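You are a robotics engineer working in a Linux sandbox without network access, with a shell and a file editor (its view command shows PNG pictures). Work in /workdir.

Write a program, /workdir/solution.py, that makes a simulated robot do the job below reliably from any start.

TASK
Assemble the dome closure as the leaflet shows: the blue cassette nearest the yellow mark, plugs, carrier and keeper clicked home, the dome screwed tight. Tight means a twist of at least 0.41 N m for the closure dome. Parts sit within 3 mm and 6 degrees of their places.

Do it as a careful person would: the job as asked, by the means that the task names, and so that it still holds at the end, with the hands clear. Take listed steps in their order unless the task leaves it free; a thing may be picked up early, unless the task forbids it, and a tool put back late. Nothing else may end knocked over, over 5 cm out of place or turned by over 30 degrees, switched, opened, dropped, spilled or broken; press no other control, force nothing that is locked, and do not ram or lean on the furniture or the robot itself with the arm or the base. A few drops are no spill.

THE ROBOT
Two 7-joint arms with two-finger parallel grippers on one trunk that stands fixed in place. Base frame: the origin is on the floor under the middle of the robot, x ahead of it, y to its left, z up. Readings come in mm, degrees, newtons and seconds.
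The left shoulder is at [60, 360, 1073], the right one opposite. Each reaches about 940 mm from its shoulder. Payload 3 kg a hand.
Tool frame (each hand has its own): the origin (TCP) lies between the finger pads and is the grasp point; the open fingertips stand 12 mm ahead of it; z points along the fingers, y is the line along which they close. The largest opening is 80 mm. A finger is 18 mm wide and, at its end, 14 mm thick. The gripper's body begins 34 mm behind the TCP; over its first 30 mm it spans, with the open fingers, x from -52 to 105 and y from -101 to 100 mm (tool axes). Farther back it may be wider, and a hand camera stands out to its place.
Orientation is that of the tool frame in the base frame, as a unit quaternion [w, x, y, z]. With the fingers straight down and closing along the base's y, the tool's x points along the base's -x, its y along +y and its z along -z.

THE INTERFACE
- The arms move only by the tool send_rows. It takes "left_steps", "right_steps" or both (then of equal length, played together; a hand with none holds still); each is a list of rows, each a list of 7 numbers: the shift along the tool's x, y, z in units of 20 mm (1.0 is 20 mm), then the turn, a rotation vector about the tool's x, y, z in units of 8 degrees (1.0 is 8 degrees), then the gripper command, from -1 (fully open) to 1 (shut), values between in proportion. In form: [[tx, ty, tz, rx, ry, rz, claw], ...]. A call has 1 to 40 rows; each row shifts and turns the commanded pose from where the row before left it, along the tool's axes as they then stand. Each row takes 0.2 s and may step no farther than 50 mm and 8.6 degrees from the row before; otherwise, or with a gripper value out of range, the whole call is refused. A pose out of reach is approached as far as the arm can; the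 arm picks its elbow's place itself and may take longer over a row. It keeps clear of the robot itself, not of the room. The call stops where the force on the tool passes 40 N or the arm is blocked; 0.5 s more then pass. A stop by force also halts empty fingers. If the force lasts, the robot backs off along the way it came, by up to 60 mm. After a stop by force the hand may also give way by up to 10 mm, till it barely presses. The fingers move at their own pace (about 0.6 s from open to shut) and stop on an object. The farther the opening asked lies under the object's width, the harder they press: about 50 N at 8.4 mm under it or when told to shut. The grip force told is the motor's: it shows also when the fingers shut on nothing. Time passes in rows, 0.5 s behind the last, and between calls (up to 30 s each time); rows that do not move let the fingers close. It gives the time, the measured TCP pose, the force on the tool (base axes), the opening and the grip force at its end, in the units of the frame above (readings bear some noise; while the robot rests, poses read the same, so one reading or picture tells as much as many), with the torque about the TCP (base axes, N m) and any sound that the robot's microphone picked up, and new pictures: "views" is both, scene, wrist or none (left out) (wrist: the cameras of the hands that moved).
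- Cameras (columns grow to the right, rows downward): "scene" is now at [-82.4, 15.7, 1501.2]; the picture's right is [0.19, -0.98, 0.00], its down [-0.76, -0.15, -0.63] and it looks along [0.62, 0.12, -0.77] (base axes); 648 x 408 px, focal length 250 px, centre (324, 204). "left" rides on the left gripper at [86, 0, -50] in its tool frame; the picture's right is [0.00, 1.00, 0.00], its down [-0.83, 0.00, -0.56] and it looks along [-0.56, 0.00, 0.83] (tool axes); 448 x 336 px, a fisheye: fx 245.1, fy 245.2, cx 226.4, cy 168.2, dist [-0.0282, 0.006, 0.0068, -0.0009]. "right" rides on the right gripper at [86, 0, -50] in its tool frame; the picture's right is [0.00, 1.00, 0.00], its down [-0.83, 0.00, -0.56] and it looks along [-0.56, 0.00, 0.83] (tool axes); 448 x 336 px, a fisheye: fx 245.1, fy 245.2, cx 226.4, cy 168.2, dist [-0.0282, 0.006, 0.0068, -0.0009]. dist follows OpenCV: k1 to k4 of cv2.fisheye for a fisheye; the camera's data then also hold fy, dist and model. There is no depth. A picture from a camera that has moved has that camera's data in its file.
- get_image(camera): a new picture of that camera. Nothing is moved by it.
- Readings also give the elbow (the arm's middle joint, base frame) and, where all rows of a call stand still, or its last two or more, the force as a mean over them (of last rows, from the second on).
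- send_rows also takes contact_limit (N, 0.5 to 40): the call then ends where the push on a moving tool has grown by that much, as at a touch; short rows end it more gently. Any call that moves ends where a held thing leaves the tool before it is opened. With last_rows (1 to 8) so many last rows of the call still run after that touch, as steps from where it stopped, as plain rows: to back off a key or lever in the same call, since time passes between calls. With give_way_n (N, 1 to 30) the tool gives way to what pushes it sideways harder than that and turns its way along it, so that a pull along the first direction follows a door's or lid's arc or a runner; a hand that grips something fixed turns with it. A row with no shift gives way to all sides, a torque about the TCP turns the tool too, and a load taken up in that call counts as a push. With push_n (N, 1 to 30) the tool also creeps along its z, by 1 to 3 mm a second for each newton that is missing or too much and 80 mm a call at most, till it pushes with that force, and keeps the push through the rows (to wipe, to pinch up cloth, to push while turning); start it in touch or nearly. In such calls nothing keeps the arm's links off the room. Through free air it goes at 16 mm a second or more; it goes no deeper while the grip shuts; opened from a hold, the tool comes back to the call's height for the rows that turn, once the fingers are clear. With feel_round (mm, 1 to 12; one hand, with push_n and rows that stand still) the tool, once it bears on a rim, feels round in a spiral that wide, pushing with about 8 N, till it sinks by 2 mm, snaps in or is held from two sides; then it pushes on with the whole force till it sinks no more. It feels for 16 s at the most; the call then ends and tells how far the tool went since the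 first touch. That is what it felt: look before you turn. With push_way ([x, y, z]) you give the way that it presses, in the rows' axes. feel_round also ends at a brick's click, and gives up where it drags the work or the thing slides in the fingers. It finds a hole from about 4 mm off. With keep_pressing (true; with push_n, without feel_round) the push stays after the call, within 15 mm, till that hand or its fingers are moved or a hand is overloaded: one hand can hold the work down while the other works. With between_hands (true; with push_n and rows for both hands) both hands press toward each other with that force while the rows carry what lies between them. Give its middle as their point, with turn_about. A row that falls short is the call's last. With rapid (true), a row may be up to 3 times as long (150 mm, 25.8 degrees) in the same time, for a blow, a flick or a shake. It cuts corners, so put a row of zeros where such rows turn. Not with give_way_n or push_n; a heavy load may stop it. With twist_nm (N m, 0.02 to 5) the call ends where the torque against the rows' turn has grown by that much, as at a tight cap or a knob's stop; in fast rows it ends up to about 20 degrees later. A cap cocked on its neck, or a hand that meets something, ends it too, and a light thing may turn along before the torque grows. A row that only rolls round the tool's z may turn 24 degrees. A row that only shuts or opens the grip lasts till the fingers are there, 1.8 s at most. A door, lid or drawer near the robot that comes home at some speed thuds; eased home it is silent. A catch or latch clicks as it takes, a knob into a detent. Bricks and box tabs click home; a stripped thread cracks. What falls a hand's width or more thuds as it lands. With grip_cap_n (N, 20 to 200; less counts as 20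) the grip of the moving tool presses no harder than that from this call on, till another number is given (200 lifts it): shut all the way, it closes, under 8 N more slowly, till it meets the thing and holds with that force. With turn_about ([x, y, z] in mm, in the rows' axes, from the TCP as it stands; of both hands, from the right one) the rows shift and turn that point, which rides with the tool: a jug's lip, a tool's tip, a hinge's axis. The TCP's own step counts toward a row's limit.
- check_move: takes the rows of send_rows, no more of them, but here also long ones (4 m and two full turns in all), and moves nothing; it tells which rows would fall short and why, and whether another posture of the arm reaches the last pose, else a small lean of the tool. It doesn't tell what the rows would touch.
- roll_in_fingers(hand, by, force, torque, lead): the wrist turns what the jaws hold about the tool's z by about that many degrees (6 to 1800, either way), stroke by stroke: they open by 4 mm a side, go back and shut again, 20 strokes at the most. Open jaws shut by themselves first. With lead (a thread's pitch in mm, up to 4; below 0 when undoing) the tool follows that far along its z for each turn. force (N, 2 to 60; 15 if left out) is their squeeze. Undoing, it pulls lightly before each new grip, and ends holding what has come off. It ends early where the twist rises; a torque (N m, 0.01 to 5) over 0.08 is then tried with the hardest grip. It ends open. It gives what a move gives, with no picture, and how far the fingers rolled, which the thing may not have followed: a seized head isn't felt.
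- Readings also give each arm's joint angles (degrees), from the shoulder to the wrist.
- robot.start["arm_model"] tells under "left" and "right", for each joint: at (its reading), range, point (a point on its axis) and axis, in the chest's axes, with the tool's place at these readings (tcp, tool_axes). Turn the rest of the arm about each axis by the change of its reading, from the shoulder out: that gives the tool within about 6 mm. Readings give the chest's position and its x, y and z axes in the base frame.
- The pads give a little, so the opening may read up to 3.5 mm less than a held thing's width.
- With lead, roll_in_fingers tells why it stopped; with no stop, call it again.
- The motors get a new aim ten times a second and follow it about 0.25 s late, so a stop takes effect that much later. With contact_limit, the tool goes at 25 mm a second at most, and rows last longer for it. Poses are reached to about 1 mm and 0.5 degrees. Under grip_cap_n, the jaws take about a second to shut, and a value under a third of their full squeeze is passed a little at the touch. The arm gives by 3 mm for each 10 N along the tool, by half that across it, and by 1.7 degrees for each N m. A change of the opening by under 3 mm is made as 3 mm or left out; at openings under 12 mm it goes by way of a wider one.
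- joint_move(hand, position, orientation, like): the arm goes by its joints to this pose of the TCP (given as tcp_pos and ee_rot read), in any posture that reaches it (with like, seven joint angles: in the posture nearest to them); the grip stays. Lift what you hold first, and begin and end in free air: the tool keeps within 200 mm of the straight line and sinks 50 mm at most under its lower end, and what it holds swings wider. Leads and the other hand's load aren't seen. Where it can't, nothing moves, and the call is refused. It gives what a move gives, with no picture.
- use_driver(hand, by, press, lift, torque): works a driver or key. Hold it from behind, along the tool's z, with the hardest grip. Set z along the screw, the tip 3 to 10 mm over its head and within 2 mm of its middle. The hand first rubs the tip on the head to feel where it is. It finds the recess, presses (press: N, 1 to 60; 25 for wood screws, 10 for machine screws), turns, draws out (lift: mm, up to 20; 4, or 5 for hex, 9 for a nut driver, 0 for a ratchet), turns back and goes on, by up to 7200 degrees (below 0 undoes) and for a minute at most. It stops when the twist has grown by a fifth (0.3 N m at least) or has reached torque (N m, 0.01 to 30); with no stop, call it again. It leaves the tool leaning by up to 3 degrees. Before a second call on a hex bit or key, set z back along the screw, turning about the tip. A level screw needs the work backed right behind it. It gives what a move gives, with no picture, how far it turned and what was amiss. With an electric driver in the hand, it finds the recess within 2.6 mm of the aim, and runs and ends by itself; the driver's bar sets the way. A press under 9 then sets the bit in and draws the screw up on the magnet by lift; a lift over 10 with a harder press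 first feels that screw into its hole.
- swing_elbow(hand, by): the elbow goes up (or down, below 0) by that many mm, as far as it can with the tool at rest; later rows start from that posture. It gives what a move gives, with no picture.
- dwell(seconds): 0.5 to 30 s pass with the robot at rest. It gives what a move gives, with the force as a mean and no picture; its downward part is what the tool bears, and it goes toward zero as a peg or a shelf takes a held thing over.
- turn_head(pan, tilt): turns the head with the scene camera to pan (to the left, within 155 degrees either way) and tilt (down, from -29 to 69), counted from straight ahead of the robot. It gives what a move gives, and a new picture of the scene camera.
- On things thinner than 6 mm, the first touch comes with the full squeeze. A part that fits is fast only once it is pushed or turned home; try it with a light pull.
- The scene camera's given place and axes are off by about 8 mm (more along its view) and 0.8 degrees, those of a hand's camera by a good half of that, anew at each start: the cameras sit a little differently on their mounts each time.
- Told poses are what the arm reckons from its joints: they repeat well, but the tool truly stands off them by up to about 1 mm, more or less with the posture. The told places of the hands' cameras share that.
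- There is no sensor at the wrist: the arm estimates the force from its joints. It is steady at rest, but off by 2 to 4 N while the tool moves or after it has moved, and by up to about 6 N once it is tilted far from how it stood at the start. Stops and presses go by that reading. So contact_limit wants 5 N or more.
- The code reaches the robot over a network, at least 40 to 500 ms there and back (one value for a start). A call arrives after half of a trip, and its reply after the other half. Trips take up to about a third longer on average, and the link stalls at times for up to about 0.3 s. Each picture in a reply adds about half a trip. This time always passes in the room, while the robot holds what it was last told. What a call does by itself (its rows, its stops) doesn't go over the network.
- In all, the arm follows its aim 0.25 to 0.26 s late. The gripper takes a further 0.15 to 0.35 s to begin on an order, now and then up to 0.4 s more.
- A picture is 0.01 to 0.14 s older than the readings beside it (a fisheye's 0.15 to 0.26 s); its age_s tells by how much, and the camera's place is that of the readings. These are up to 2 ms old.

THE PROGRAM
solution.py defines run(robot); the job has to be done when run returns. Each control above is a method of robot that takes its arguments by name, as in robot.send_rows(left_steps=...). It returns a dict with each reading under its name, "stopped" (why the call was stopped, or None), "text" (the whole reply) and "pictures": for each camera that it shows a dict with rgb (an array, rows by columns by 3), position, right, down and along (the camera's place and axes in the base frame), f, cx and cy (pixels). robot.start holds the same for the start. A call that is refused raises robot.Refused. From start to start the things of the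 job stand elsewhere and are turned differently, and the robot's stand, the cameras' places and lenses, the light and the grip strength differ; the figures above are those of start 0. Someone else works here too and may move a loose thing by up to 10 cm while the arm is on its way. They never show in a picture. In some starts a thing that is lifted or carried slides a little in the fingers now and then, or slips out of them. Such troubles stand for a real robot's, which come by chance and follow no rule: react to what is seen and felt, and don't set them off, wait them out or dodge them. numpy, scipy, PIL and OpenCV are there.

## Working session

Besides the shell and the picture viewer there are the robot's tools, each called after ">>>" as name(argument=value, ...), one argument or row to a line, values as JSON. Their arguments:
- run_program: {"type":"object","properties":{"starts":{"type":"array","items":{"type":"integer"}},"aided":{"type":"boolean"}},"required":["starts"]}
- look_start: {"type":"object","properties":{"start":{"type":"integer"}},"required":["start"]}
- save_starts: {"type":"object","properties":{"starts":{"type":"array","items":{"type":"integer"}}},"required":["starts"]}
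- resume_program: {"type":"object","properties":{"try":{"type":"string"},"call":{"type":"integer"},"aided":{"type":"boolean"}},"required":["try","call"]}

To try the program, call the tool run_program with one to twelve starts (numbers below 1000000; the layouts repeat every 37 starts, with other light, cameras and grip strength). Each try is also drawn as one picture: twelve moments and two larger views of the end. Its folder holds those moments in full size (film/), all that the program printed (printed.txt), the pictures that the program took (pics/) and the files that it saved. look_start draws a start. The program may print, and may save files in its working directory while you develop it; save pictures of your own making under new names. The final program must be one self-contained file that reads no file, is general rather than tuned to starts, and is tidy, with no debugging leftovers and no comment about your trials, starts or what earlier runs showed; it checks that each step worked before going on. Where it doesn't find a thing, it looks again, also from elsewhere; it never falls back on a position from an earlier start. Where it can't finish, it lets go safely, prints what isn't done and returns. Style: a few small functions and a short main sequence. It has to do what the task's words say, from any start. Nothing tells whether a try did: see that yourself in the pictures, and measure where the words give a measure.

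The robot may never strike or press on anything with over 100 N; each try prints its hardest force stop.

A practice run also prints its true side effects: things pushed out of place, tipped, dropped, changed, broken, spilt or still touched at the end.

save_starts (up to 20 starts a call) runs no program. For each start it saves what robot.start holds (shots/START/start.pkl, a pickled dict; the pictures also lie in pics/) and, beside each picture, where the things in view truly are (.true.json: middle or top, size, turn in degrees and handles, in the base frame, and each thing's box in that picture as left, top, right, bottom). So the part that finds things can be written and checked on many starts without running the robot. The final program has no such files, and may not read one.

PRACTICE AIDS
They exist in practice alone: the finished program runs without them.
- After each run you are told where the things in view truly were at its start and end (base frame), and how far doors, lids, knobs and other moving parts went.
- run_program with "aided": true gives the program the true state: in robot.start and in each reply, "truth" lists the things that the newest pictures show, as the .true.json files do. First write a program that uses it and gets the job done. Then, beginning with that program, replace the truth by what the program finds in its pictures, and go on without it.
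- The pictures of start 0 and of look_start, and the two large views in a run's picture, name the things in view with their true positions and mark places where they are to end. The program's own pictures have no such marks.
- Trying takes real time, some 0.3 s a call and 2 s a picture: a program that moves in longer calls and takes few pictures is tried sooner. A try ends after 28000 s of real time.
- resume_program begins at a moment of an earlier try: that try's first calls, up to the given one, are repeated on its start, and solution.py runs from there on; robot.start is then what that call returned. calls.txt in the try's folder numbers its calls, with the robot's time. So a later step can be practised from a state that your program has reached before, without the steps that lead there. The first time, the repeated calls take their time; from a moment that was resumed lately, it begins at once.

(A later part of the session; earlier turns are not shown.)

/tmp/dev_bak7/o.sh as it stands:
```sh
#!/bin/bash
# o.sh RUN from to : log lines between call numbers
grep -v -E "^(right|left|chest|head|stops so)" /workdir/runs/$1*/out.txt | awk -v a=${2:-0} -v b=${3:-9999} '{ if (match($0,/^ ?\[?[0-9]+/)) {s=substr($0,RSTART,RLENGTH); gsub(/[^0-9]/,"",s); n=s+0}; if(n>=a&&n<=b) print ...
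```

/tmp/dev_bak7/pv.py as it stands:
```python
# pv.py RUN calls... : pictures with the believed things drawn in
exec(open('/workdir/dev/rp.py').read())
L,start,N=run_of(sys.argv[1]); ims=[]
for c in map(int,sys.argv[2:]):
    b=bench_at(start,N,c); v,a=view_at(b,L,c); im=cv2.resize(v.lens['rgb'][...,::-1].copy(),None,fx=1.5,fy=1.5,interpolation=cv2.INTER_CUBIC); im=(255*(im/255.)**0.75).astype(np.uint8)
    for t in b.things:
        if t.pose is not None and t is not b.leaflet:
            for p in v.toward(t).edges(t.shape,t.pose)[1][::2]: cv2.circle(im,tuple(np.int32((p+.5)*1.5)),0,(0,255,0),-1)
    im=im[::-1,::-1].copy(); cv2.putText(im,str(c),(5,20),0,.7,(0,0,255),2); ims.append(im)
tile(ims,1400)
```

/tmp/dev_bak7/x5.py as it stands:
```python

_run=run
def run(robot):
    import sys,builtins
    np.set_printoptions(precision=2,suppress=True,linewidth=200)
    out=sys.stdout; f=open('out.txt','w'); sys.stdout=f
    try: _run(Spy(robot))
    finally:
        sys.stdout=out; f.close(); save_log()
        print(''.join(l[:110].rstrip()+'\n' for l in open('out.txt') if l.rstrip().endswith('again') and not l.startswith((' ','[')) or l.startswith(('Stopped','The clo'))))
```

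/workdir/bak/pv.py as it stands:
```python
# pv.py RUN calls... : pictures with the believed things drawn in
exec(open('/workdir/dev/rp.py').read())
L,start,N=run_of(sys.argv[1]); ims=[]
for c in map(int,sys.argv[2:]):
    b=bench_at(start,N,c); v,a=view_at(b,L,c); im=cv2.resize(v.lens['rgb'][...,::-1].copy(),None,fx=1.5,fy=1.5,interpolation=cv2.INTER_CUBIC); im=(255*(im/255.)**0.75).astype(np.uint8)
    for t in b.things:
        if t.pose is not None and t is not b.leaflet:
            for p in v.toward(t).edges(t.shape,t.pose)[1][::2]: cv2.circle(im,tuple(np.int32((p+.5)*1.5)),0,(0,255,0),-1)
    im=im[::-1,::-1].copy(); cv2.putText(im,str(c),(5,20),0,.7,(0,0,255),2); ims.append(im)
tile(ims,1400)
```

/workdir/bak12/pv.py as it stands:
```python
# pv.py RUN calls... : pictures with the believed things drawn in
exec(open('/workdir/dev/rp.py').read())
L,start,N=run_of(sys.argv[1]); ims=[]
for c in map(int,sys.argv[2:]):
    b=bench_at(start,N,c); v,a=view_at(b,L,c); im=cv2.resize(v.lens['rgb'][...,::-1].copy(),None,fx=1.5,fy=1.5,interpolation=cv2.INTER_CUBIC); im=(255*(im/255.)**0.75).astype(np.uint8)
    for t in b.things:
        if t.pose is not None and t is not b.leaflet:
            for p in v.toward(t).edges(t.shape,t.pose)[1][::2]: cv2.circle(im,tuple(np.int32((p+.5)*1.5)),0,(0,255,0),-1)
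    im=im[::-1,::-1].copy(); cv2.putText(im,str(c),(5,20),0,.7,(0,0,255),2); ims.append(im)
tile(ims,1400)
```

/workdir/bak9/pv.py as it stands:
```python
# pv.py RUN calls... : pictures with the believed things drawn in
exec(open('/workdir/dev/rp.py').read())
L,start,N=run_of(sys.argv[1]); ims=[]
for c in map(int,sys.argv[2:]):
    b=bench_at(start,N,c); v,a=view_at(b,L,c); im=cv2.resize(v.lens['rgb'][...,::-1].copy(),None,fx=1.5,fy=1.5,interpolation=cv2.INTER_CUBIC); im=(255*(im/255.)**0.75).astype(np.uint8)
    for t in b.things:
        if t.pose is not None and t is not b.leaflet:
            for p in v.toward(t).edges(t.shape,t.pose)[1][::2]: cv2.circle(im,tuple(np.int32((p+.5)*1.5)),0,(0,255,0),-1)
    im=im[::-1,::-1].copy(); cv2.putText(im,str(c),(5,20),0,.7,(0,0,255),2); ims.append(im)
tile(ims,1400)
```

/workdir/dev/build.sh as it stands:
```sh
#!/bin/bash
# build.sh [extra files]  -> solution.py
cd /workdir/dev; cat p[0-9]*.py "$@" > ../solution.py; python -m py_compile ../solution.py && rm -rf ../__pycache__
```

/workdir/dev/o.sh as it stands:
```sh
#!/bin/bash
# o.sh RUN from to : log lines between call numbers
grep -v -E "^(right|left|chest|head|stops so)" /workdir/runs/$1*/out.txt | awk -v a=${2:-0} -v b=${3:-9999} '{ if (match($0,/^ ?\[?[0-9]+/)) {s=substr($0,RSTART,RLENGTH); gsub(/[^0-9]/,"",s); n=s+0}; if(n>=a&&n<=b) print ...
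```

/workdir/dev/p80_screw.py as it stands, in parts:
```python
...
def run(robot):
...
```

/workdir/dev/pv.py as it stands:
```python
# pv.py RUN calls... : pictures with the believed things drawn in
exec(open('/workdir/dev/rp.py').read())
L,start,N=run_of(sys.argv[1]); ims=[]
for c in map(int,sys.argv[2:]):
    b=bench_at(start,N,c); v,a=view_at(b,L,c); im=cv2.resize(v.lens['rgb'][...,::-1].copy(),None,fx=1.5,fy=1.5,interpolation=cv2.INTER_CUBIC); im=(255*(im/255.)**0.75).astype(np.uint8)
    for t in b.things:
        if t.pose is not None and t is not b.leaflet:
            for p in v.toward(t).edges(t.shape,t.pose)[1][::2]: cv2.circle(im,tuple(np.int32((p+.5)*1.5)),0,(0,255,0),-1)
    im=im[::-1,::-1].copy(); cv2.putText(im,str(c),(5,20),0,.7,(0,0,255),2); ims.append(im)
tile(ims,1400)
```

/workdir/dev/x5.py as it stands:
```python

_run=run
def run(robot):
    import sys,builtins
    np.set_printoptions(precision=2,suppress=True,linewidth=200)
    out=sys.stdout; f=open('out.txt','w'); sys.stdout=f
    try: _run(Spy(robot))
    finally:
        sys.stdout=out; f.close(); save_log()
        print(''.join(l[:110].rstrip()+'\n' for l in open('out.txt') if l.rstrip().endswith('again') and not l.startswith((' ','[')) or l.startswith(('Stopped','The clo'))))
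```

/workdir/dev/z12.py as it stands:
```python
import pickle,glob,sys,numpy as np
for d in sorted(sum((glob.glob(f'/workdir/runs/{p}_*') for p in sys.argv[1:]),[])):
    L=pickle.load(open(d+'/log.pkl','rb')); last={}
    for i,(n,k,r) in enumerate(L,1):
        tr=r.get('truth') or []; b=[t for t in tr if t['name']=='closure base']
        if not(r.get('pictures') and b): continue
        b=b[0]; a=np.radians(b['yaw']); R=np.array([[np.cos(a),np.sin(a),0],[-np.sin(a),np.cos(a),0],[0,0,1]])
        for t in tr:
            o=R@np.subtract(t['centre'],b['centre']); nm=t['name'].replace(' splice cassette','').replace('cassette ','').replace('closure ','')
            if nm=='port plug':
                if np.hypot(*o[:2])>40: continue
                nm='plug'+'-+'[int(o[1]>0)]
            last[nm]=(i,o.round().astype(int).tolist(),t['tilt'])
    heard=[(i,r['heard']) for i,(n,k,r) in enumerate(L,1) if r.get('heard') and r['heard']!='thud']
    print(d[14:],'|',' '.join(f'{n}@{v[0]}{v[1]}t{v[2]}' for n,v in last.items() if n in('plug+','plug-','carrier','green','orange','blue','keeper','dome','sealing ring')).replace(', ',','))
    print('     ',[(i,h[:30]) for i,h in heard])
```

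View /tmp/sheet.png

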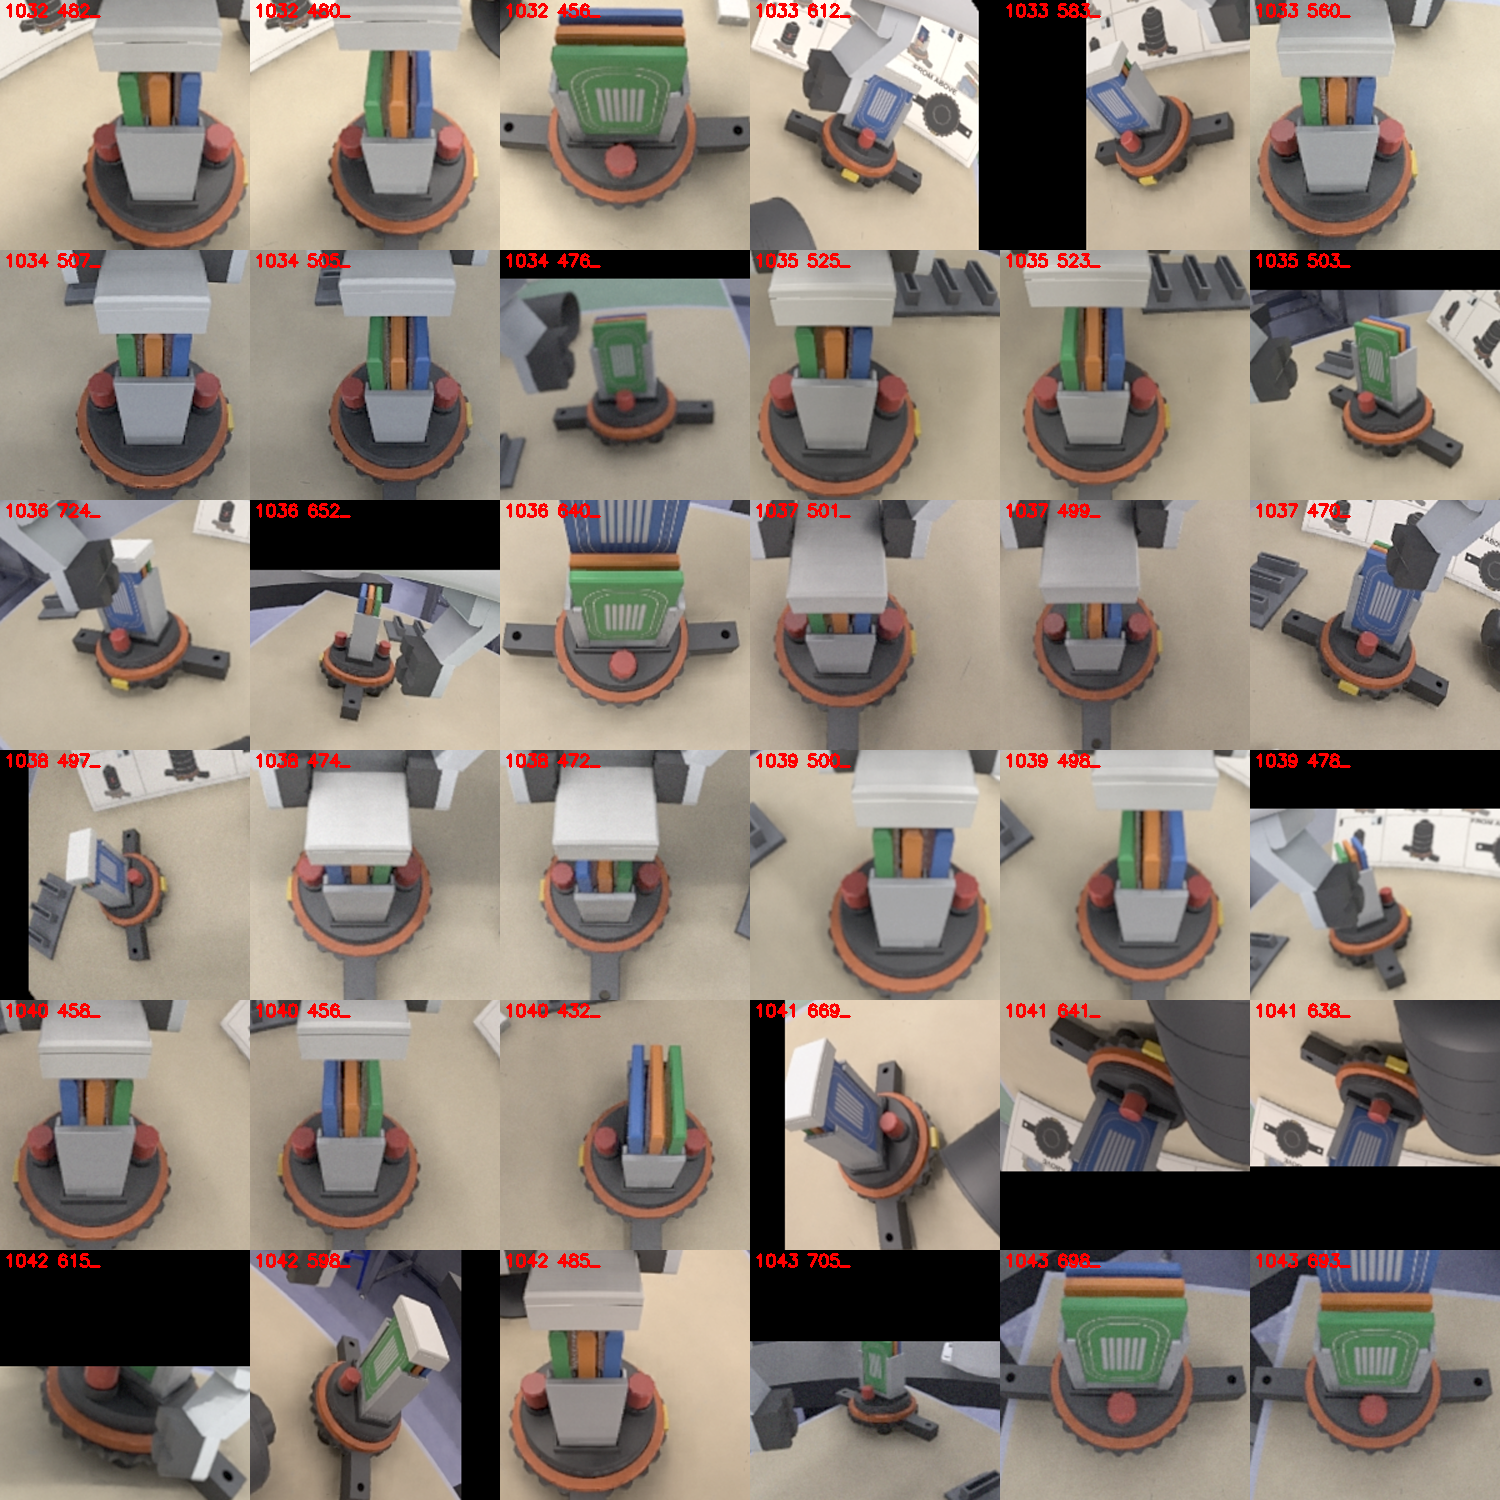

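```bash
cd /workdir/dev; ./build.sh x_truth.py x_log.py x_chaos.py x5.py
```

```text
(no output)
```

>>> run_program(
  starts=[1060,1061,1062,1063,1064,1065,1066,1067],
  aided=true,
)

```text
start 1060: the program ran to its end; ended at 2245 s after 1340 calls; force stops 0; side effects: none; picture: runs/059_start1060/film.png
truly, at the start (base frame, mm): closure base middle [676.0, 169.0, 766.0], turned 28.0 degrees; blue splice cassette middle [542.0, 252.0, 788.0], turned -61.0 degrees; orange splice cassette middle [579.0, 272.0, 788.0], turned -61.0 degrees; green splice cassette middle [505.0, 232.0, 788.0], turned -61.0 degrees; sealing ring middle [786.0, -134.0, 744.0], turned 38.0 degrees; port plug middle [697.0, 41.0, 748.0], turned -119.0 degrees; port plug middle [748.0, -30.0, 748.0], turned 46.0 degrees; cassette carrier middle [572.0, -52.0, 755.0], turned 52.0 degrees; cassette keeper middle [774.0, 81.0, 747.0], turned 65.0 degrees; closure dome middle [893.0, -17.0, 787.0], turned -126.0 degrees; slotted stand middle [542.0, 252.0, 753.0], turned -61.0 degrees
truly, at the end (base frame, mm): closure base middle [675.0, 170.0, 766.0], turned 28.0 degrees; sealing ring middle [675.0, 170.0, 768.0], turned -176.0 degrees; closure dome middle [675.0, 170.0, 844.0], turned -86.0 degrees
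ring: dropped on purpose; trying again
first plug: dropped on purpose; trying again
second plug: dropped on purpose; trying again
carrier: dropped on purpose; trying again
green cassette: dropped on purpose; trying again
orange cassette: dropped on purpose; trying again
blue cassette: dropped on purpose; trying again
keeper: the keeper isn't held as it should be; trying again
dome: dropped on purpose; trying again
The closure is assembled and its dome is tight.

start 1061: the program ran to its end; ended at 1927 s after 1114 calls; force stops 0; side effects: none; picture: runs/059_start1061/film.png
truly, at the start (base frame, mm): closure base middle [679.0, 17.0, 766.0], turned -48.0 degrees; blue splice cassette middle [616.0, 191.0, 788.0], turned -62.0 degrees; orange splice cassette middle [653.0, 211.0, 788.0], turned -62.0 degrees; green splice cassette middle [579.0, 171.0, 788.0], turned -62.0 degrees; sealing ring middle [542.0, -60.0, 744.0], turned -150.0 degrees; port plug middle [782.0, -195.0, 748.0], turned -161.0 degrees; port plug middle [835.0, 61.0, 748.0], turned -161.0 degrees; cassette carrier middle [469.0, 30.0, 755.0], turned -37.0 degrees; cassette keeper middle [706.0, -185.0, 747.0], turned -117.0 degrees; closure dome middle [876.0, -74.0, 812.0], turned -44.0 degrees; slotted stand middle [616.0, 191.0, 753.0], turned -62.0 degrees; leaflet middle [948.0, 208.0, 873.0], turned -35.0 degrees
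truly, at the end (base frame, mm): closure base middle [510.0, -19.0, 766.0], turned -90.0 degrees; sealing ring middle [511.0, -19.0, 768.0], turned -147.0 degrees; closure dome middle [510.0, -19.0, 844.0], turned -81.0 degrees
ring: dropped on purpose; trying again
second plug: dropped on purpose; trying again
green cassette: dropped on purpose; trying again
orange cassette: dropped on purpose; trying again
orange cassette: the orange cassette can't be set in as it is held; trying again
blue cassette: dropped on purpose; trying again
dome: dropped on purpose; trying again
The closure is assembled and its dome is tight.

start 1062: the program ran to its end; ended at 3537 s after 1625 calls; force stops 2, the hardest at 41 N; side effects: none; picture: runs/059_start1062/film.png
truly, at the start (base frame, mm): closure base middle [520.0, 73.0, 766.0], turned -30.0 degrees; blue splice cassette middle [532.0, 230.0, 788.0], turned -81.0 degrees; orange splice cassette middle [573.0, 236.0, 788.0], turned -81.0 degrees; green splice cassette middle [490.0, 223.0, 788.0], turned -81.0 degrees; sealing ring middle [444.0, -159.0, 744.0], turned -81.0 degrees; port plug middle [412.0, 313.0, 748.0], turned -116.0 degrees; port plug middle [429.0, 263.0, 748.0], turned 44.0 degrees; cassette carrier middle [513.0, 328.0, 755.0], turned 96.0 degrees; cassette keeper middle [705.0, -2.0, 747.0], turned 0.0 degrees; closure dome middle [650.0, -171.0, 787.0], turned -100.0 degrees; slotted stand middle [532.0, 230.0, 753.0], turned -81.0 degrees; leaflet middle [880.0, 50.0, 873.0], turned -96.0 degrees
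truly, at the end (base frame, mm): closure base middle [522.0, 73.0, 766.0], turned -31.0 degrees; blue splice cassette middle [530.0, 229.0, 788.0], turned -81.0 degrees; orange splice cassette middle [494.0, -115.0, 743.0], turned 0.0 degrees; green splice cassette middle [526.0, 81.0, 834.0], turned 149.0 degrees; sealing ring middle [522.0, 73.0, 768.0], turned -57.0 degrees; port plug middle [537.0, 98.0, 795.0], turned -70.0 degrees; port plug middle [507.0, 48.0, 795.0], turned 43.0 degrees; cassette carrier middle [522.0, 73.0, 818.0], turned -31.0 degrees; cassette keeper middle [705.0, -2.0, 747.0], turned 0.0 degrees; closure dome middle [650.0, -171.0, 787.0], turned -100.0 degrees
first plug: dropped on purpose; trying again
second plug: dropped on purpose; trying again
carrier: dropped on purpose; trying again
green cassette: dropped on purpose; trying again
orange cassette: dropped on purpose; trying again
Stopped: orange cassette FAILED [('orange splice cassette', [494.0, -115.0, 743.0], 90)]. Not done: the orange

start 1063: the program ran to its end; ended at 2143 s after 1117 calls; force stops 0; side effects: none; picture: runs/059_start1063/film.png
truly, at the start (base frame, mm): closure base middle [586.0, 55.0, 766.0], turned -21.0 degrees; blue splice cassette middle [668.0, 219.0, 788.0], turned -85.0 degrees; orange splice cassette middle [710.0, 222.0, 788.0], turned -85.0 degrees; green splice cassette middle [626.0, 215.0, 788.0], turned -85.0 degrees; sealing ring middle [554.0, -182.0, 744.0], turned 23.0 degrees; port plug middle [735.0, -6.0, 748.0], turned 2.0 degrees; port plug middle [740.0, 33.0, 748.0], turned 122.0 degrees; cassette carrier middle [411.0, -34.0, 755.0], turned -97.0 degrees; cassette keeper middle [400.0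, -149.0, 747.0], turned -48.0 degrees; closure dome middle [712.0, -194.0, 787.0], turned -1.0 degrees; slotted stand middle [668.0, 219.0, 753.0], turned -85.0 degrees; leaflet middle [921.0, 60.0, 873.0], turned -75.0 degrees
truly, at the end (base frame, mm): closure base middle [586.0, 56.0, 766.0], turned -21.0 degrees; sealing ring middle [586.0, 57.0, 768.0], turned 22.0 degrees; closure dome middle [586.0, 56.0, 844.0], turned 58.0 degrees
first plug: no place to put the first plug; trying again
first plug: dropped on purpose; trying again
green cassette: dropped on purpose; trying again
orange cassette: dropped on purpose; trying again
blue cassette: dropped on purpose; trying again
dome: dropped on purpose; trying again
The closure is assembled and its dome is tight.

start 1064: the program ran to its end; ended at 1625 s after 959 calls; force stops 0; side effects: none; picture: runs/059_start1064/film.png
truly, at the start (base frame, mm): closure base middle [596.0, 96.0, 766.0], turned 134.0 degrees; blue splice cassette middle [461.0, 227.0, 788.0], turned -35.0 degrees; orange splice cassette middle [485.0, 262.0, 788.0], turned -35.0 degrees; green splice cassette middle [437.0, 193.0, 788.0], turned -35.0 degrees; sealing ring middle [608.0, -111.0, 744.0], turned 51.0 degrees; port plug middle [332.0, 81.0, 748.0], turned 111.0 degrees; port plug middle [697.0, -58.0, 748.0], turned -107.0 degrees; cassette carrier middle [515.0, -25.0, 755.0], turned -145.0 degrees; cassette keeper middle [454.0, 74.0, 747.0], turned -178.0 degrees; closure dome middle [788.0, 12.0, 787.0], turned 132.0 degrees; leaflet middle [723.0, 371.0, 873.0], turned -41.0 degrees; slotted stand middle [461.0, 227.0, 753.0], turned -35.0 degrees
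truly, at the end (base frame, mm): closure base middle [598.0, 97.0, 766.0], turned 133.0 degrees; sealing ring middle [598.0, 96.0, 768.0], turned 94.0 degrees; closure dome middle [598.0, 97.0, 844.0], turned 77.0 degrees
first plug: dropped on purpose; trying again
carrier: dropped on purpose; trying again
green cassette: dropped on purpose; trying again
orange cassette: dropped on purpose; trying again
blue cassette: dropped on purpose; trying again
The closure is assembled and its dome is tight.

start 1065: the program ran to its end; ended at 2862 s after 1625 calls; force stops 0; side effects: none; picture: runs/059_start1065/film.png
truly, at the start (base frame, mm): closure base middle [560.0, -5.0, 766.0], turned 178.0 degrees; blue splice cassette middle [617.0, 134.0, 788.0], turned -119.0 degrees; orange splice cassette middle [654.0, 113.0, 788.0], turned -119.0 degrees; green splice cassette middle [580.0, 154.0, 788.0], turned -119.0 degrees; sealing ring middle [541.0, -211.0, 744.0], turned 22.0 degrees; port plug middle [509.0, 114.0, 748.0], turned -11.0 degrees; port plug middle [727.0, 49.0, 748.0], turned 153.0 degrees; cassette carrier middle [565.0, 295.0, 755.0], turned 85.0 degrees; cassette keeper middle [470.0, 253.0, 747.0], turned -173.0 degrees; closure dome middle [753.0, -65.0, 787.0], turned 122.0 degrees; slotted stand middle [617.0, 134.0, 753.0], turned -119.0 degrees
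truly, at the end (base frame, mm): closure base middle [550.0, -201.0, 766.0], turned -179.0 degrees; sealing ring middle [549.0, -201.0, 768.0], turned 45.0 degrees; closure dome middle [550.0, -201.0, 844.0], turned -54.0 degrees
ring: dropped on purpose; trying again
carrier: the carrier has slipped out of the fingers; trying again
carrier: dropped on purpose; trying again
green cassette: dropped on purpose; trying again
green cassette: the green cassette has slipped out of the fingers; trying again
orange cassette: dropped on purpose; trying again
orange cassette: the orange cassette has slipped out of the fingers; trying again
orange cassette: the orange cassette doesn't go in; trying again
orange cassette: the orange cassette has slipped out of the fingers; trying again
blue cassette: dropped on purpose; trying again
dome: dropped on purpose; trying again
The closure is assembled and its dome is tight.

start 1066: the program ran to its end; ended at 2094 s after 1196 calls; force stops 0; side effects: none; picture: runs/059_start1066/film.png
truly, at the start (base frame, mm): closure base middle [566.0, 105.0, 766.0], turned 134.0 degrees; blue splice cassette middle [449.0, 251.0, 788.0], turned -66.0 degrees; orange splice cassette middle [488.0, 268.0, 788.0], turned -66.0 degrees; green splice cassette middle [411.0, 234.0, 788.0], turned -66.0 degrees; sealing ring middle [610.0, -129.0, 744.0], turned -109.0 degrees; port plug middle [694.0, 164.0, 748.0], turned -30.0 degrees; port plug middle [327.0, 135.0, 748.0], turned 130.0 degrees; cassette carrier middle [616.0, 205.0, 755.0], turned 48.0 degrees; cassette keeper middle [406.0, 87.0, 747.0], turned -176.0 degrees; closure dome middle [765.0, 36.0, 787.0], turned -19.0 degrees; slotted stand middle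 [449.0, 251.0, 753.0], turned -66.0 degrees; leaflet middle [853.0, 292.0, 873.0], turned -45.0 degrees
truly, at the end (base frame, mm): closure base middle [568.0, 104.0, 766.0], turned 133.0 degrees; sealing ring middle [568.0, 105.0, 768.0], turned -31.0 degrees; closure dome middle [568.0, 104.0, 844.0], turned -15.0 degrees
second plug: dropped on purpose; trying again
carrier: dropped on purpose; trying again
green cassette: dropped on purpose; trying again
orange cassette: dropped on purpose; trying again
blue cassette: dropped on purpose; trying again
dome: dropped on purpose; trying again
The closure is assembled and its dome is tight.

start 1067: the program ran to its end; ended at 1966 s after 1167 calls; force stops 0; side effects: none; picture: runs/059_start1067/film.png
truly, at the start (base frame, mm): closure base middle [615.0, 119.0, 766.0], turned 66.0 degrees; blue splice cassette middle [459.0, 219.0, 788.0], turned -61.0 degrees; orange splice cassette middle [496.0, 239.0, 788.0], turned -61.0 degrees; green splice cassette middle [422.0, 198.0, 788.0], turned -61.0 degrees; sealing ring middle [615.0, -122.0, 744.0], turned 164.0 degrees; port plug middle [512.0, 348.0, 748.0], turned -3.0 degrees; port plug middle [550.0, 305.0, 748.0], turned 148.0 degrees; cassette carrier middle [377.0, 77.0, 755.0], turned -154.0 degrees; cassette keeper middle [481.0, -8.0, 747.0], turned 160.0 degrees; closure dome middle [820.0, -75.0, 787.0], turned -68.0 degrees; leaflet middle [743.0, 335.0, 873.0], turned -44.0 degrees; slotted stand middle [459.0, 219.0, 753.0], turned -61.0 degrees
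truly, at the end (base frame, mm): closure base middle [616.0, 118.0, 766.0], turned 65.0 degrees; sealing ring middle [616.0, 118.0, 768.0], turned 169.0 degrees; closure dome middle [616.0, 118.0, 844.0], turned 57.0 degrees
first plug: dropped on purpose; trying again
second plug: dropped on purpose; trying again
carrier: dropped on purpose; trying again
green cassette: dropped on purpose; trying again
orange cassette: dropped on purpose; trying again
blue cassette: dropped on purpose; trying again
keeper: dropped on purpose; trying again
The closure is assembled and its dome is tight.
```

```bash
cd /workdir; cp final_v2.py solution.py; cd dev; export OMP_NUM_THREADS=1 OPENBLAS_NUM_THREADS=1; python z12.py 059; python z9.py 059
```

```text
059_start1060 | blue@1322[0,-9,68]t0 orange@1322[0,0,68]t0 green@1322[1,10,68]t0 sealing ring@1322[0,1,2]t0 carrier@1322[0,0,52]t0 keeper@1322[0,0,105]t0 dome@1322[0,0,78]t0 plug+@1282[1,29,29]t0 plug-@1282[0,-30,29]t0
      [(325, 'snap'), (454, 'snap'), (574, 'snap'), (1128, 'snap')]
059_start1061 | blue@1096[0,-9,68]t0 orange@1096[0,0,68]t0 green@1096[0,10,68]t0 sealing ring@1096[0,1,2]t0 carrier@1096[0,0,52]t0 keeper@1096[0,0,106]t0 dome@1096[0,0,78]t0 plug+@1021[0,28,29]t0 plug-@1021[0,-30,29]t0
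      [(231, 'snap'), (399, 'snap'), (433, 'snap'), (874, 'snap')]
059_start1062 | blue@1607[-73,138,22]t4 orange@1607[-61,139,67]t8 green@1607[-1,9,68]t180 sealing ring@1607[0,0,2]t0 carrier@1607[0,0,52]t0 keeper@1607[195,30,-19]t0 dome@1607[235,-143,21]t90 plug+@1607[0,29,29]t0 plug-@1607[0,-29,29]t0
      [(271, 'snap'), (386, 'snap'), (676, 'snap')]
059_start1063 | blue@1098[0,-9,68]t180 orange@1098[0,0,68]t180 green@1098[1,10,68]t0 sealing ring@1098[0,1,2]t0 carrier@1098[0,0,52]t0 keeper@1098[0,0,105]t0 dome@1098[0,0,78]t0 plug+@1098[1,29,29]t0 plug-@1040[-1,-29,29]t0
      [(260, 'snap'), (308, 'snap'), (347, 'snap'), (910, 'snap')]
059_start1064 | blue@941[0,-9,68]t0 orange@941[0,0,68]t0 green@941[0,9,68]t0 sealing ring@941[0,0,2]t0 carrier@941[0,0,52]t0 keeper@941[0,0,105]t0 dome@941[0,0,78]t0 plug+@867[0,29,29]t0 plug-@941[0,-29,29]t0
      [(240, 'snap'), (286, 'snap'), (440, 'snap'), (844, 'snap')]
059_start1065 | blue@1607[0,-9,68]t0 orange@1607[0,0,68]t180 green@1607[0,9,68]t180 sealing ring@1607[1,0,2]t0 carrier@1607[0,0,52]t0 keeper@1607[0,0,105]t0 dome@1607[0,0,78]t0 plug+@1498[1,29,29]t0 plug-@1542[0,-29,29]t0
      [(237, 'snap'), (283, 'snap'), (521, 'snap'), (1411, 'snap')]
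059_start1066 | blue@1178[0,-9,68]t180 orange@1178[0,0,68]t0 green@1178[0,9,68]t180 sealing ring@1178[1,-1,2]t0 carrier@1178[0,0,52]t0 keeper@1178[0,0,105]t0 dome@1178[0,0,78]t0 plug+@1125[0,29,29]t0 plug-@1178[0,-29,29]t0
      [(171, 'snap'), (312, 'snap'), (453, 'snap'), (972, 'snap')]
059_start1067 | blue@1150[0,-9,68]t0 orange@1150[-1,0,68]t0 green@1150[-1,9,68]t0 sealing ring@1150[0,-1,2]t0 carrier@1150[0,0,52]t0 keeper@1150[0,0,105]t0 dome@1150[0,0,78]t0 plug+@1150[0,29,29]t0 plug-@1094[0,-29,29]t0
      [(235, 'snap'), (367, 'snap'), (500, 'snap'), (1012, 'snap')]
059_start1060 l total 1085 z 853.0->844.0 rolled 1074 hand 1.8 holder 1.0 w 47.0->47.0 g 38.0 steps 7
059_start1061 r total 1084 z 853.0->844.0 rolled 1085 hand 1.1 holder -359.4 w 46.8->46.8 g 36.0 steps 5
059_start1063 l total 1085 z 853.0->844.0 rolled 1074 hand 1.5 holder 0.7 w 46.9->46.9 g 43.3 steps 6
059_start1064 l total 1086 z 853.0->844.0 rolled 1074 hand 2.3 holder 0.6 w 46.9->46.9 g 32.1 steps 7
059_start1065 r total 1084 z 853.0->844.0 rolled 1093 hand 3.3 holder 0.7 w 47.4->47.1 g 38.1 steps 9
059_start1066 l total 1084 z 853.0->844.0 rolled 1086 hand 1.1 holder 0.7 w 46.8->46.8 g 39.1 steps 5
059_start1067 l total 1085 z 853.0->844.0 rolled 1097 hand 1.6 holder 0.7 w 46.7->46.7 g 39.3 steps 6
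```

```bash
cd /workdir/dev; export OMP_NUM_THREADS=1 OPENBLAS_NUM_THREADS=1; ./o.sh 059_start1062 900 2000 | grep -v -E "loose|base tracked|colour|tracked| found" | cut -c1-160 | head -90
```

```text
 903 orange cassette held q0.83 n115 [-0.3 0. -0.3 -0.3 -1. 0.1] E[-0. 0. -0.]
 906 CHAOS orange cassette [568.7 225.2 798.5 -0.3 0.1 98.9]
orange cassette: dropped on purpose; trying again
[906] TROUBLE [574.6 226.4 872. ] F[0. -0. -0.] w56.6 
[906] TROUBLE [299.8 -660.9 1129.3] F[-1. -1. 1.] w79.8 
 966 orange cassette fallen c0.09 6/48 q0.64 n409 [547.2 225.6 750.4 -7.5 -8.5 98.9] E[-1. 1. 2.]
 966 DRAG orange cassette [37.5 -64.95 0. ] ('behind', array([553.6, 249.6, 799.7, -46.6, 173.9, 0. ]))
[983] dragged [591.3 185.1 799.6] F[-1. -0. 0.] w0.0 
 1022 orange cassette fallen c0.14 33/48 q0.73 n356 [546.9 226.3 748.3 -6.7 -8.6 98.7] E[-1. 1. -0.]
 1022 DRAG orange cassette [37.5 -64.95 0. ] ('behind', array([553.6, 249.9, 797.6, -46.6, 173.9, 0. ]))
[1030] dragged [590.2 185.4 797.6] F[0. 0. -1.] w0.0 
 1061 orange cassette fallen c0.13 9/48 q0.72 n350 [533.8 223. 825.6 112.5 132.4 10.7] E[-1. 0. -2.]
 1061 DRAG orange cassette [37.5 -64.95 0. ] ('behind', array([553.3, 249. , 796.3, 173.9, 46.6, -0. ]))
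[1078] dragged [590.5 184.8 796.5] F[-0. 1. 1.] w0.0 
 1117 orange cassette fallen c0.07 21/48 q0.73 n393 [546.7 225.8 748.2 -6.5 -8.5 98.8] E[-1. 0. -0.]
 1117 DRAG orange cassette [37.5 -64.95 0. ] ('behind', array([553.5, 249.4, 797.6, 173.9, 46.6, -0. ]))
[1123] dragged [589.7 184.5 798.4] F[2. -1. -1.] w0.0 
 1153 orange cassette fallen c0.09 15/48 q0.66 n353 [533.5 223.2 825.7 112.2 131.9 11.7] E[-1. 0. -2.]
 1153 DRAG orange cassette [37.5 -64.95 0. ] ('behind', array([553.6, 249.3, 796.4, -46.6, 173.9, 0. ]))
[1170] dragged [591.7 185.9 797.5] F[-2. 0. 1.] w0.0 
 1204 orange cassette fallen c0.08 42/48 q0.70 n348 [546.7 225.8 747.8 8. -6.3 -80.5] E[-1. 1. -1.]
 1204 DRAG orange cassette [37.5 -64.95 0. ] ('behind', array([553.6, 249.5, 797.2, -46.6, 173.9, 0. ]))
[1220] dragged [590.6 184.6 797.2] F[-1. -1. -1.] w0.0 
 1252 orange cassette fallen c0.10 15/48 q0.75 n312 [546.3 225.2 746.8 7.9 -6.3 -80.7] E[-1. -0. -2.]
 1252 DRAG orange cassette [37.5 -64.95 0. ] ('behind', array([553.3, 249. , 796.2, 173.9, 46.6, -0. ]))
[1269] dragged [590.4 184.8 796.6] F[-2. 0. 1.] w0.0 
 1308 orange cassette fallen c0.10 6/48 q0.59 n404 [532.8 225. 829.2 111. 131.4 10.7] E[-1. 1. 2.]
 1308 DRAG orange cassette [37.5 -64.95 0. ] ('behind', array([553.3, 250.3, 800. , 173.9, 46.6, -0. ]))
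[1314] dragged [590.6 186.3 799.9] F[1. -1. -0.] w0.0 
 1344 orange cassette fallen c0.13 0/48 q0.73 n341 [546.6 225.5 746.9 -6.6 -8.4 98.8] E[-1. 0. -2.]
 1344 DRAG orange cassette [-19.41 72.44 0. ] ('behind', array([521. , 203.5, 796.3, -23.5, 178.5, 0. ]))
[1360] dragged [522. 203.1 840.8] F[-1. 1. 2.] w0.0 touch 
 1395 orange cassette fallen c0.08 12/48 q0.78 n356 [546.1 225.6 747.8 -6.3 -7.7 99.3] E[-1. 0. -1.]
 1395 DRAG orange cassette [-19.41 72.44 0. ] ('behind', array([520.9, 203.8, 797.3, -23.5, 178.5, 0. ]))
[1404] dragged [521.9 203.6 839.7] F[2. 0. -0.] w0.0 touch 
 1440 orange cassette fallen c0.10 6/49 q0.75 n361 [547.4 225.9 746.8 -6.6 -9.3 99.6] E[-0. 0. -2.]
 1440 DRAG orange cassette [-19.41 72.44 0. ] ('behind', array([521.4, 203.4, 796.1, 178.5, 23.5, -0. ]))
[1456] dragged [522.4 203.8 840.8] F[-2. 0. 1.] w0.0 touch 
 1484 orange cassette fallen c0.12 6/48 q0.73 n393 [547.2 225.4 748.4 -7. -8.5 98.9] E[-0. 0. -0.]
 1484 DRAG orange cassette [-19.41 72.44 0. ] ('behind', array([521.4, 203.6, 797.8, 178.5, 23.5, -0. ]))
[1500] dragged [522.3 203.7 839.7] F[1. -0. 1.] w0.0 touch 
 1539 orange cassette fallen c0.12 33/49 q0.71 n459 [547.5 225.1 749.5 7.7 -6.6 -80.2] E[0. 0. 1.]
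 1539 DRAG orange cassette [0. 75. 0.] ('behind', array([565.1, 185. , 798.9, 127.3, 127.3, -0. ]))
[1555] dragged [564.9 259.8 798.4] F[1. 0. 0.] w0.0 
 1585 orange cassette fallen c0.05 3/48 q0.55 n290 [534.6 224.2 825.4 -127.7 117.1 -4. ] E[-2. 2. -2.]
 1585 PLAN orange cassette right [2] 6.2 [490. -80. 740. 0. 0. -0.]
 1607 orange cassette held q0.14 n71 [0. -0.6 -0.1 0.2 0.4 -0.3] E[-2. 2. -2.]
Stopped: orange cassette FAILED [('orange splice cassette', [494.0, -115.0, 743.0], 90)]. Not done: the orange cassette isn't set in, the blue cassett
```

```bash
cd /workdir/dev; export OMP_NUM_THREADS=1 OPENBLAS_NUM_THREADS=1; python - <<'E'
import pickle
L=pickle.load(open('/workdir/runs/059_start1062/log.pkl','rb'))
P=[i+1 for i,(n,k,r) in enumerate(L) if r.get('pictures') and 900<i<1030]; print(P)
for i in (906,966,983,1022,1555,1585,1607):
    print(i,[(t['name'][:6],t['centre'],t['yaw'],t['tilt']) for t in L[i-1][2].get('truth') or [] if 'splice' in t['name'] or 'stand' in t['name']])
E
python - <<'E'
import pickle,subprocess
L=pickle.load(open('/workdir/runs/059_start1062/log.pkl','rb'))
P=[i+1 for i,(n,k,r) in enumerate(L) if r.get('pictures')]
a=[p for p in P if p<=966][-3:]+[p for p in P if p<=1585][-2:]+[1607]
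subprocess.run(['python','pv.py','059_start1062',*map(str,a)])
E
```

```text
[903, 924, 930, 935, 950, 966, 991, 998, 1006, 1022]
906 [('blue s', [530.0, 229.0, 788.0], -81.0, 4), ('orange', [541.0, 224.0, 788.0], -81.0, 10), ('green ', [526.0, 81.0, 834.0], 149.0, 180), ('slotte', [532.0, 230.0, 753.0], -81.0, 0)]
966 [('blue s', [530.0, 229.0, 788.0], -81.0, 4), ('orange', [541.0, 224.0, 788.0], -81.0, 10), ('green ', [526.0, 81.0, 834.0], 149.0, 180), ('slotte', [532.0, 230.0, 753.0], -81.0, 0)]
983 [('blue s', [530.0, 229.0, 788.0], -81.0, 4), ('orange', [541.0, 224.0, 788.0], -81.0, 10), ('green ', [526.0, 81.0, 834.0], 149.0, 180), ('slotte', [532.0, 230.0, 753.0], -81.0, 0)]
1022 [('blue s', [530.0, 229.0, 788.0], -81.0, 4), ('orange', [541.0, 224.0, 788.0], -81.0, 10), ('green ', [526.0, 81.0, 834.0], 149.0, 180), ('slotte', [532.0, 230.0, 753.0], -81.0, 0)]
1555 [('blue s', [530.0, 229.0, 788.0], -81.0, 4), ('orange', [541.0, 224.0, 788.0], -85.0, 8), ('green ', [526.0, 81.0, 834.0], 149.0, 180), ('slotte', [532.0, 230.0, 753.0], -81.0, 0)]
1585 [('blue s', [530.0, 229.0, 788.0], -81.0, 4), ('orange', [541.0, 224.0, 788.0], -85.0, 8), ('green ', [526.0, 81.0, 834.0], 149.0, 180), ('slotte', [532.0, 230.0, 753.0], -81.0, 0)]
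1607 [('blue s', [530.0, 229.0, 788.0], -81.0, 4), ('orange', [541.0, 224.0, 833.0], -85.0, 8), ('green ', [526.0, 81.0, 834.0], 149.0, 180), ('slotte', [532.0, 230.0, 753.0], -81.0, 0)]
```

View /tmp/a.png

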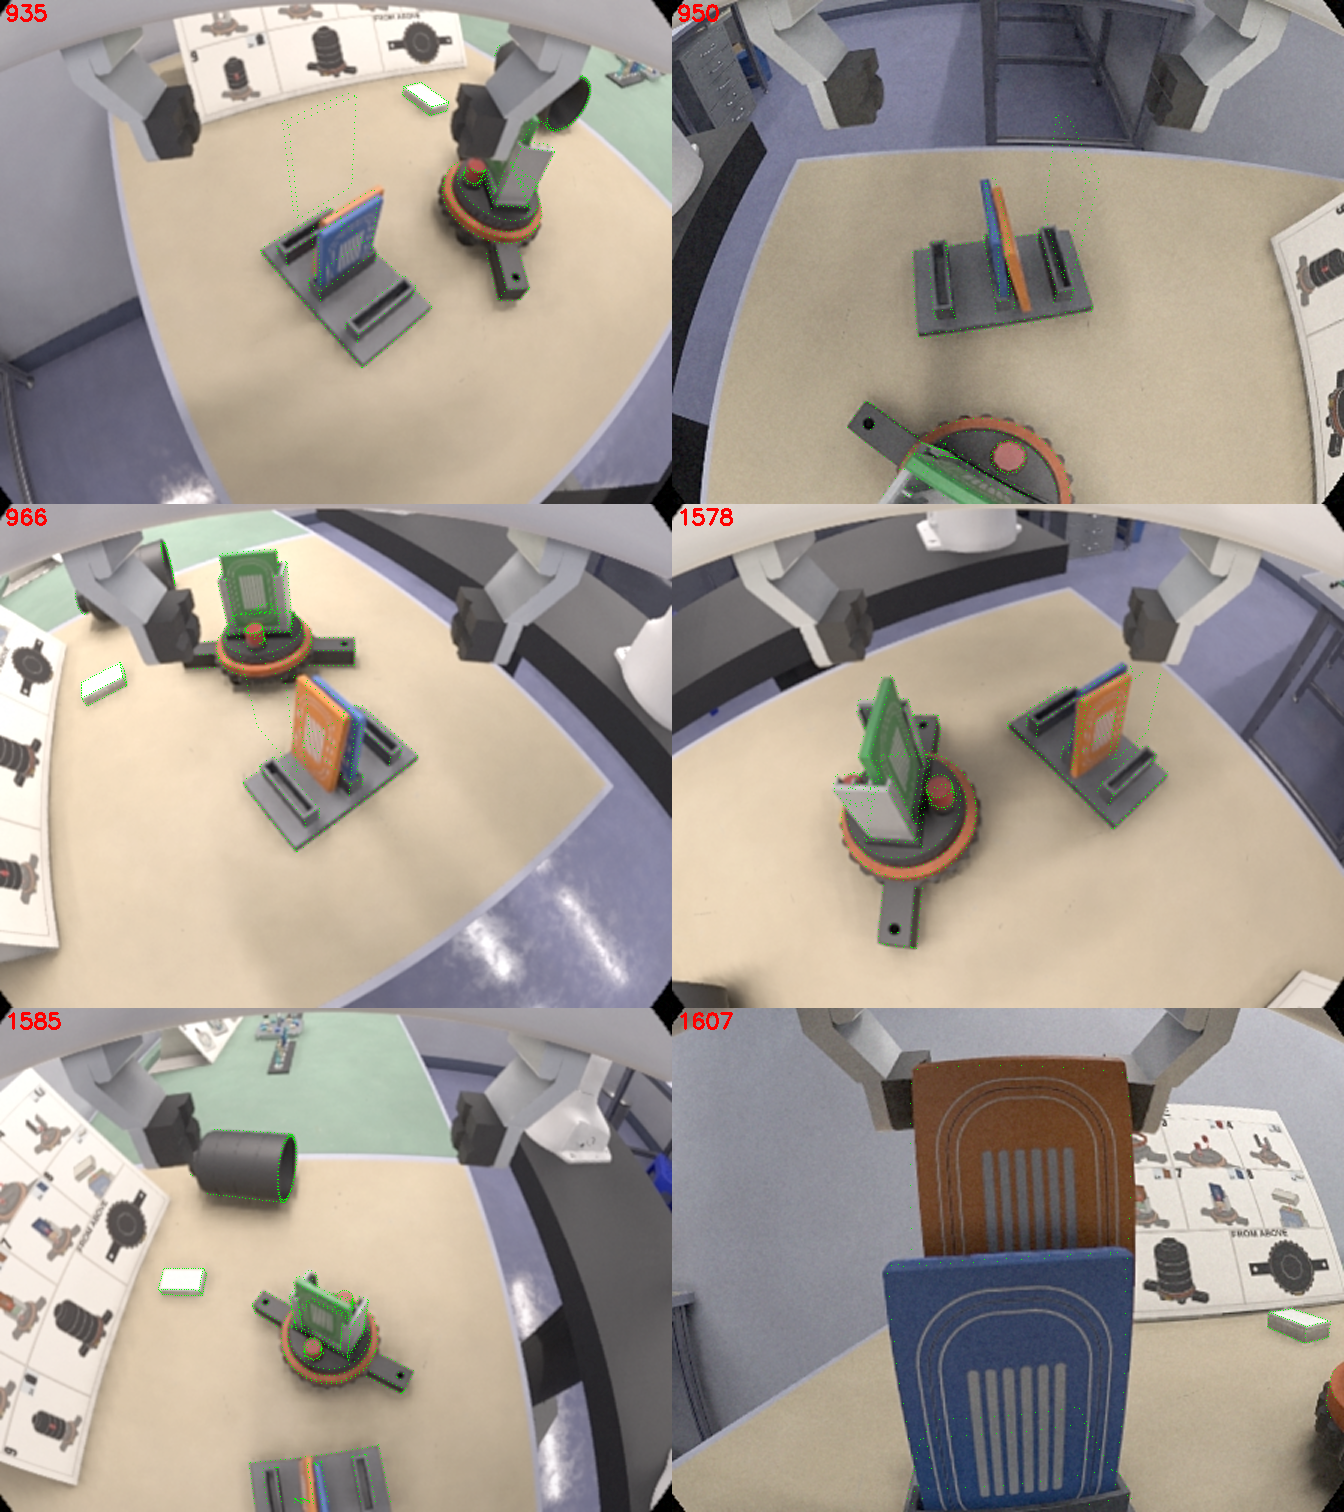

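```bash
cd /workdir; cmp solution.py final_v2.py && echo same; wc -l solution.py; ls; ls dev | head -100
```

```text
same
1702 solution.py
bak
bak11
bak12
bak13
bak8
bak9
dev
final_v1.py
final_v2.py
pics
runs
shots
solution.py
start0
tab.py
build.sh
c1.py
c2.py
c3.py
cl.py
e1.py
e2.py
e3.py
e4.py
ed.py
f1.py
f2.py
f3.py
f4.py
f5.py
f6.py
fake.py
final.py
h1.py
h2.py
h3.py
h4.py
k1.py
k2.py
k3.py
k4.py
k5.py
kcases.pkl
kin0.py
lab.py
labcases.pkl
lg.py
lib0.py
load.py
m1.pkl
m1.py
m2.py
m3.pkl
m3.py
m4.py
m5.py
meas.py
mkr2.py
mkres.py
mksv.py
o.sh
p00_head.py
p10_geom.py
p20_parts.py
p30_vision.py
p40_arm.py
p50_plan.py
p55_find.py
p57_fallen.py
p60_bench.py
p70_steps.py
p80_screw.py
pv.py
q1.py
q2.py
rp.py
sh2.py
sheet.py
surveys.pkl
sv.py
sv2.py
t1.py
t10.py
t11.py
t12.py
t13.py
t2.py
t3.py
t4.py
t5.py
t6.py
t7.py
t8.py
t9.py
tans.pkl
u1.py
u2.py
u3.py
u4.py
u5.py
u6.py
u7.py
u8.py
u9.py
v1.py
v2.py
v3.py
v4.py
v5.py
v6.py
vis0.py
w1.py
w10.py
w11.py
w12.py
```

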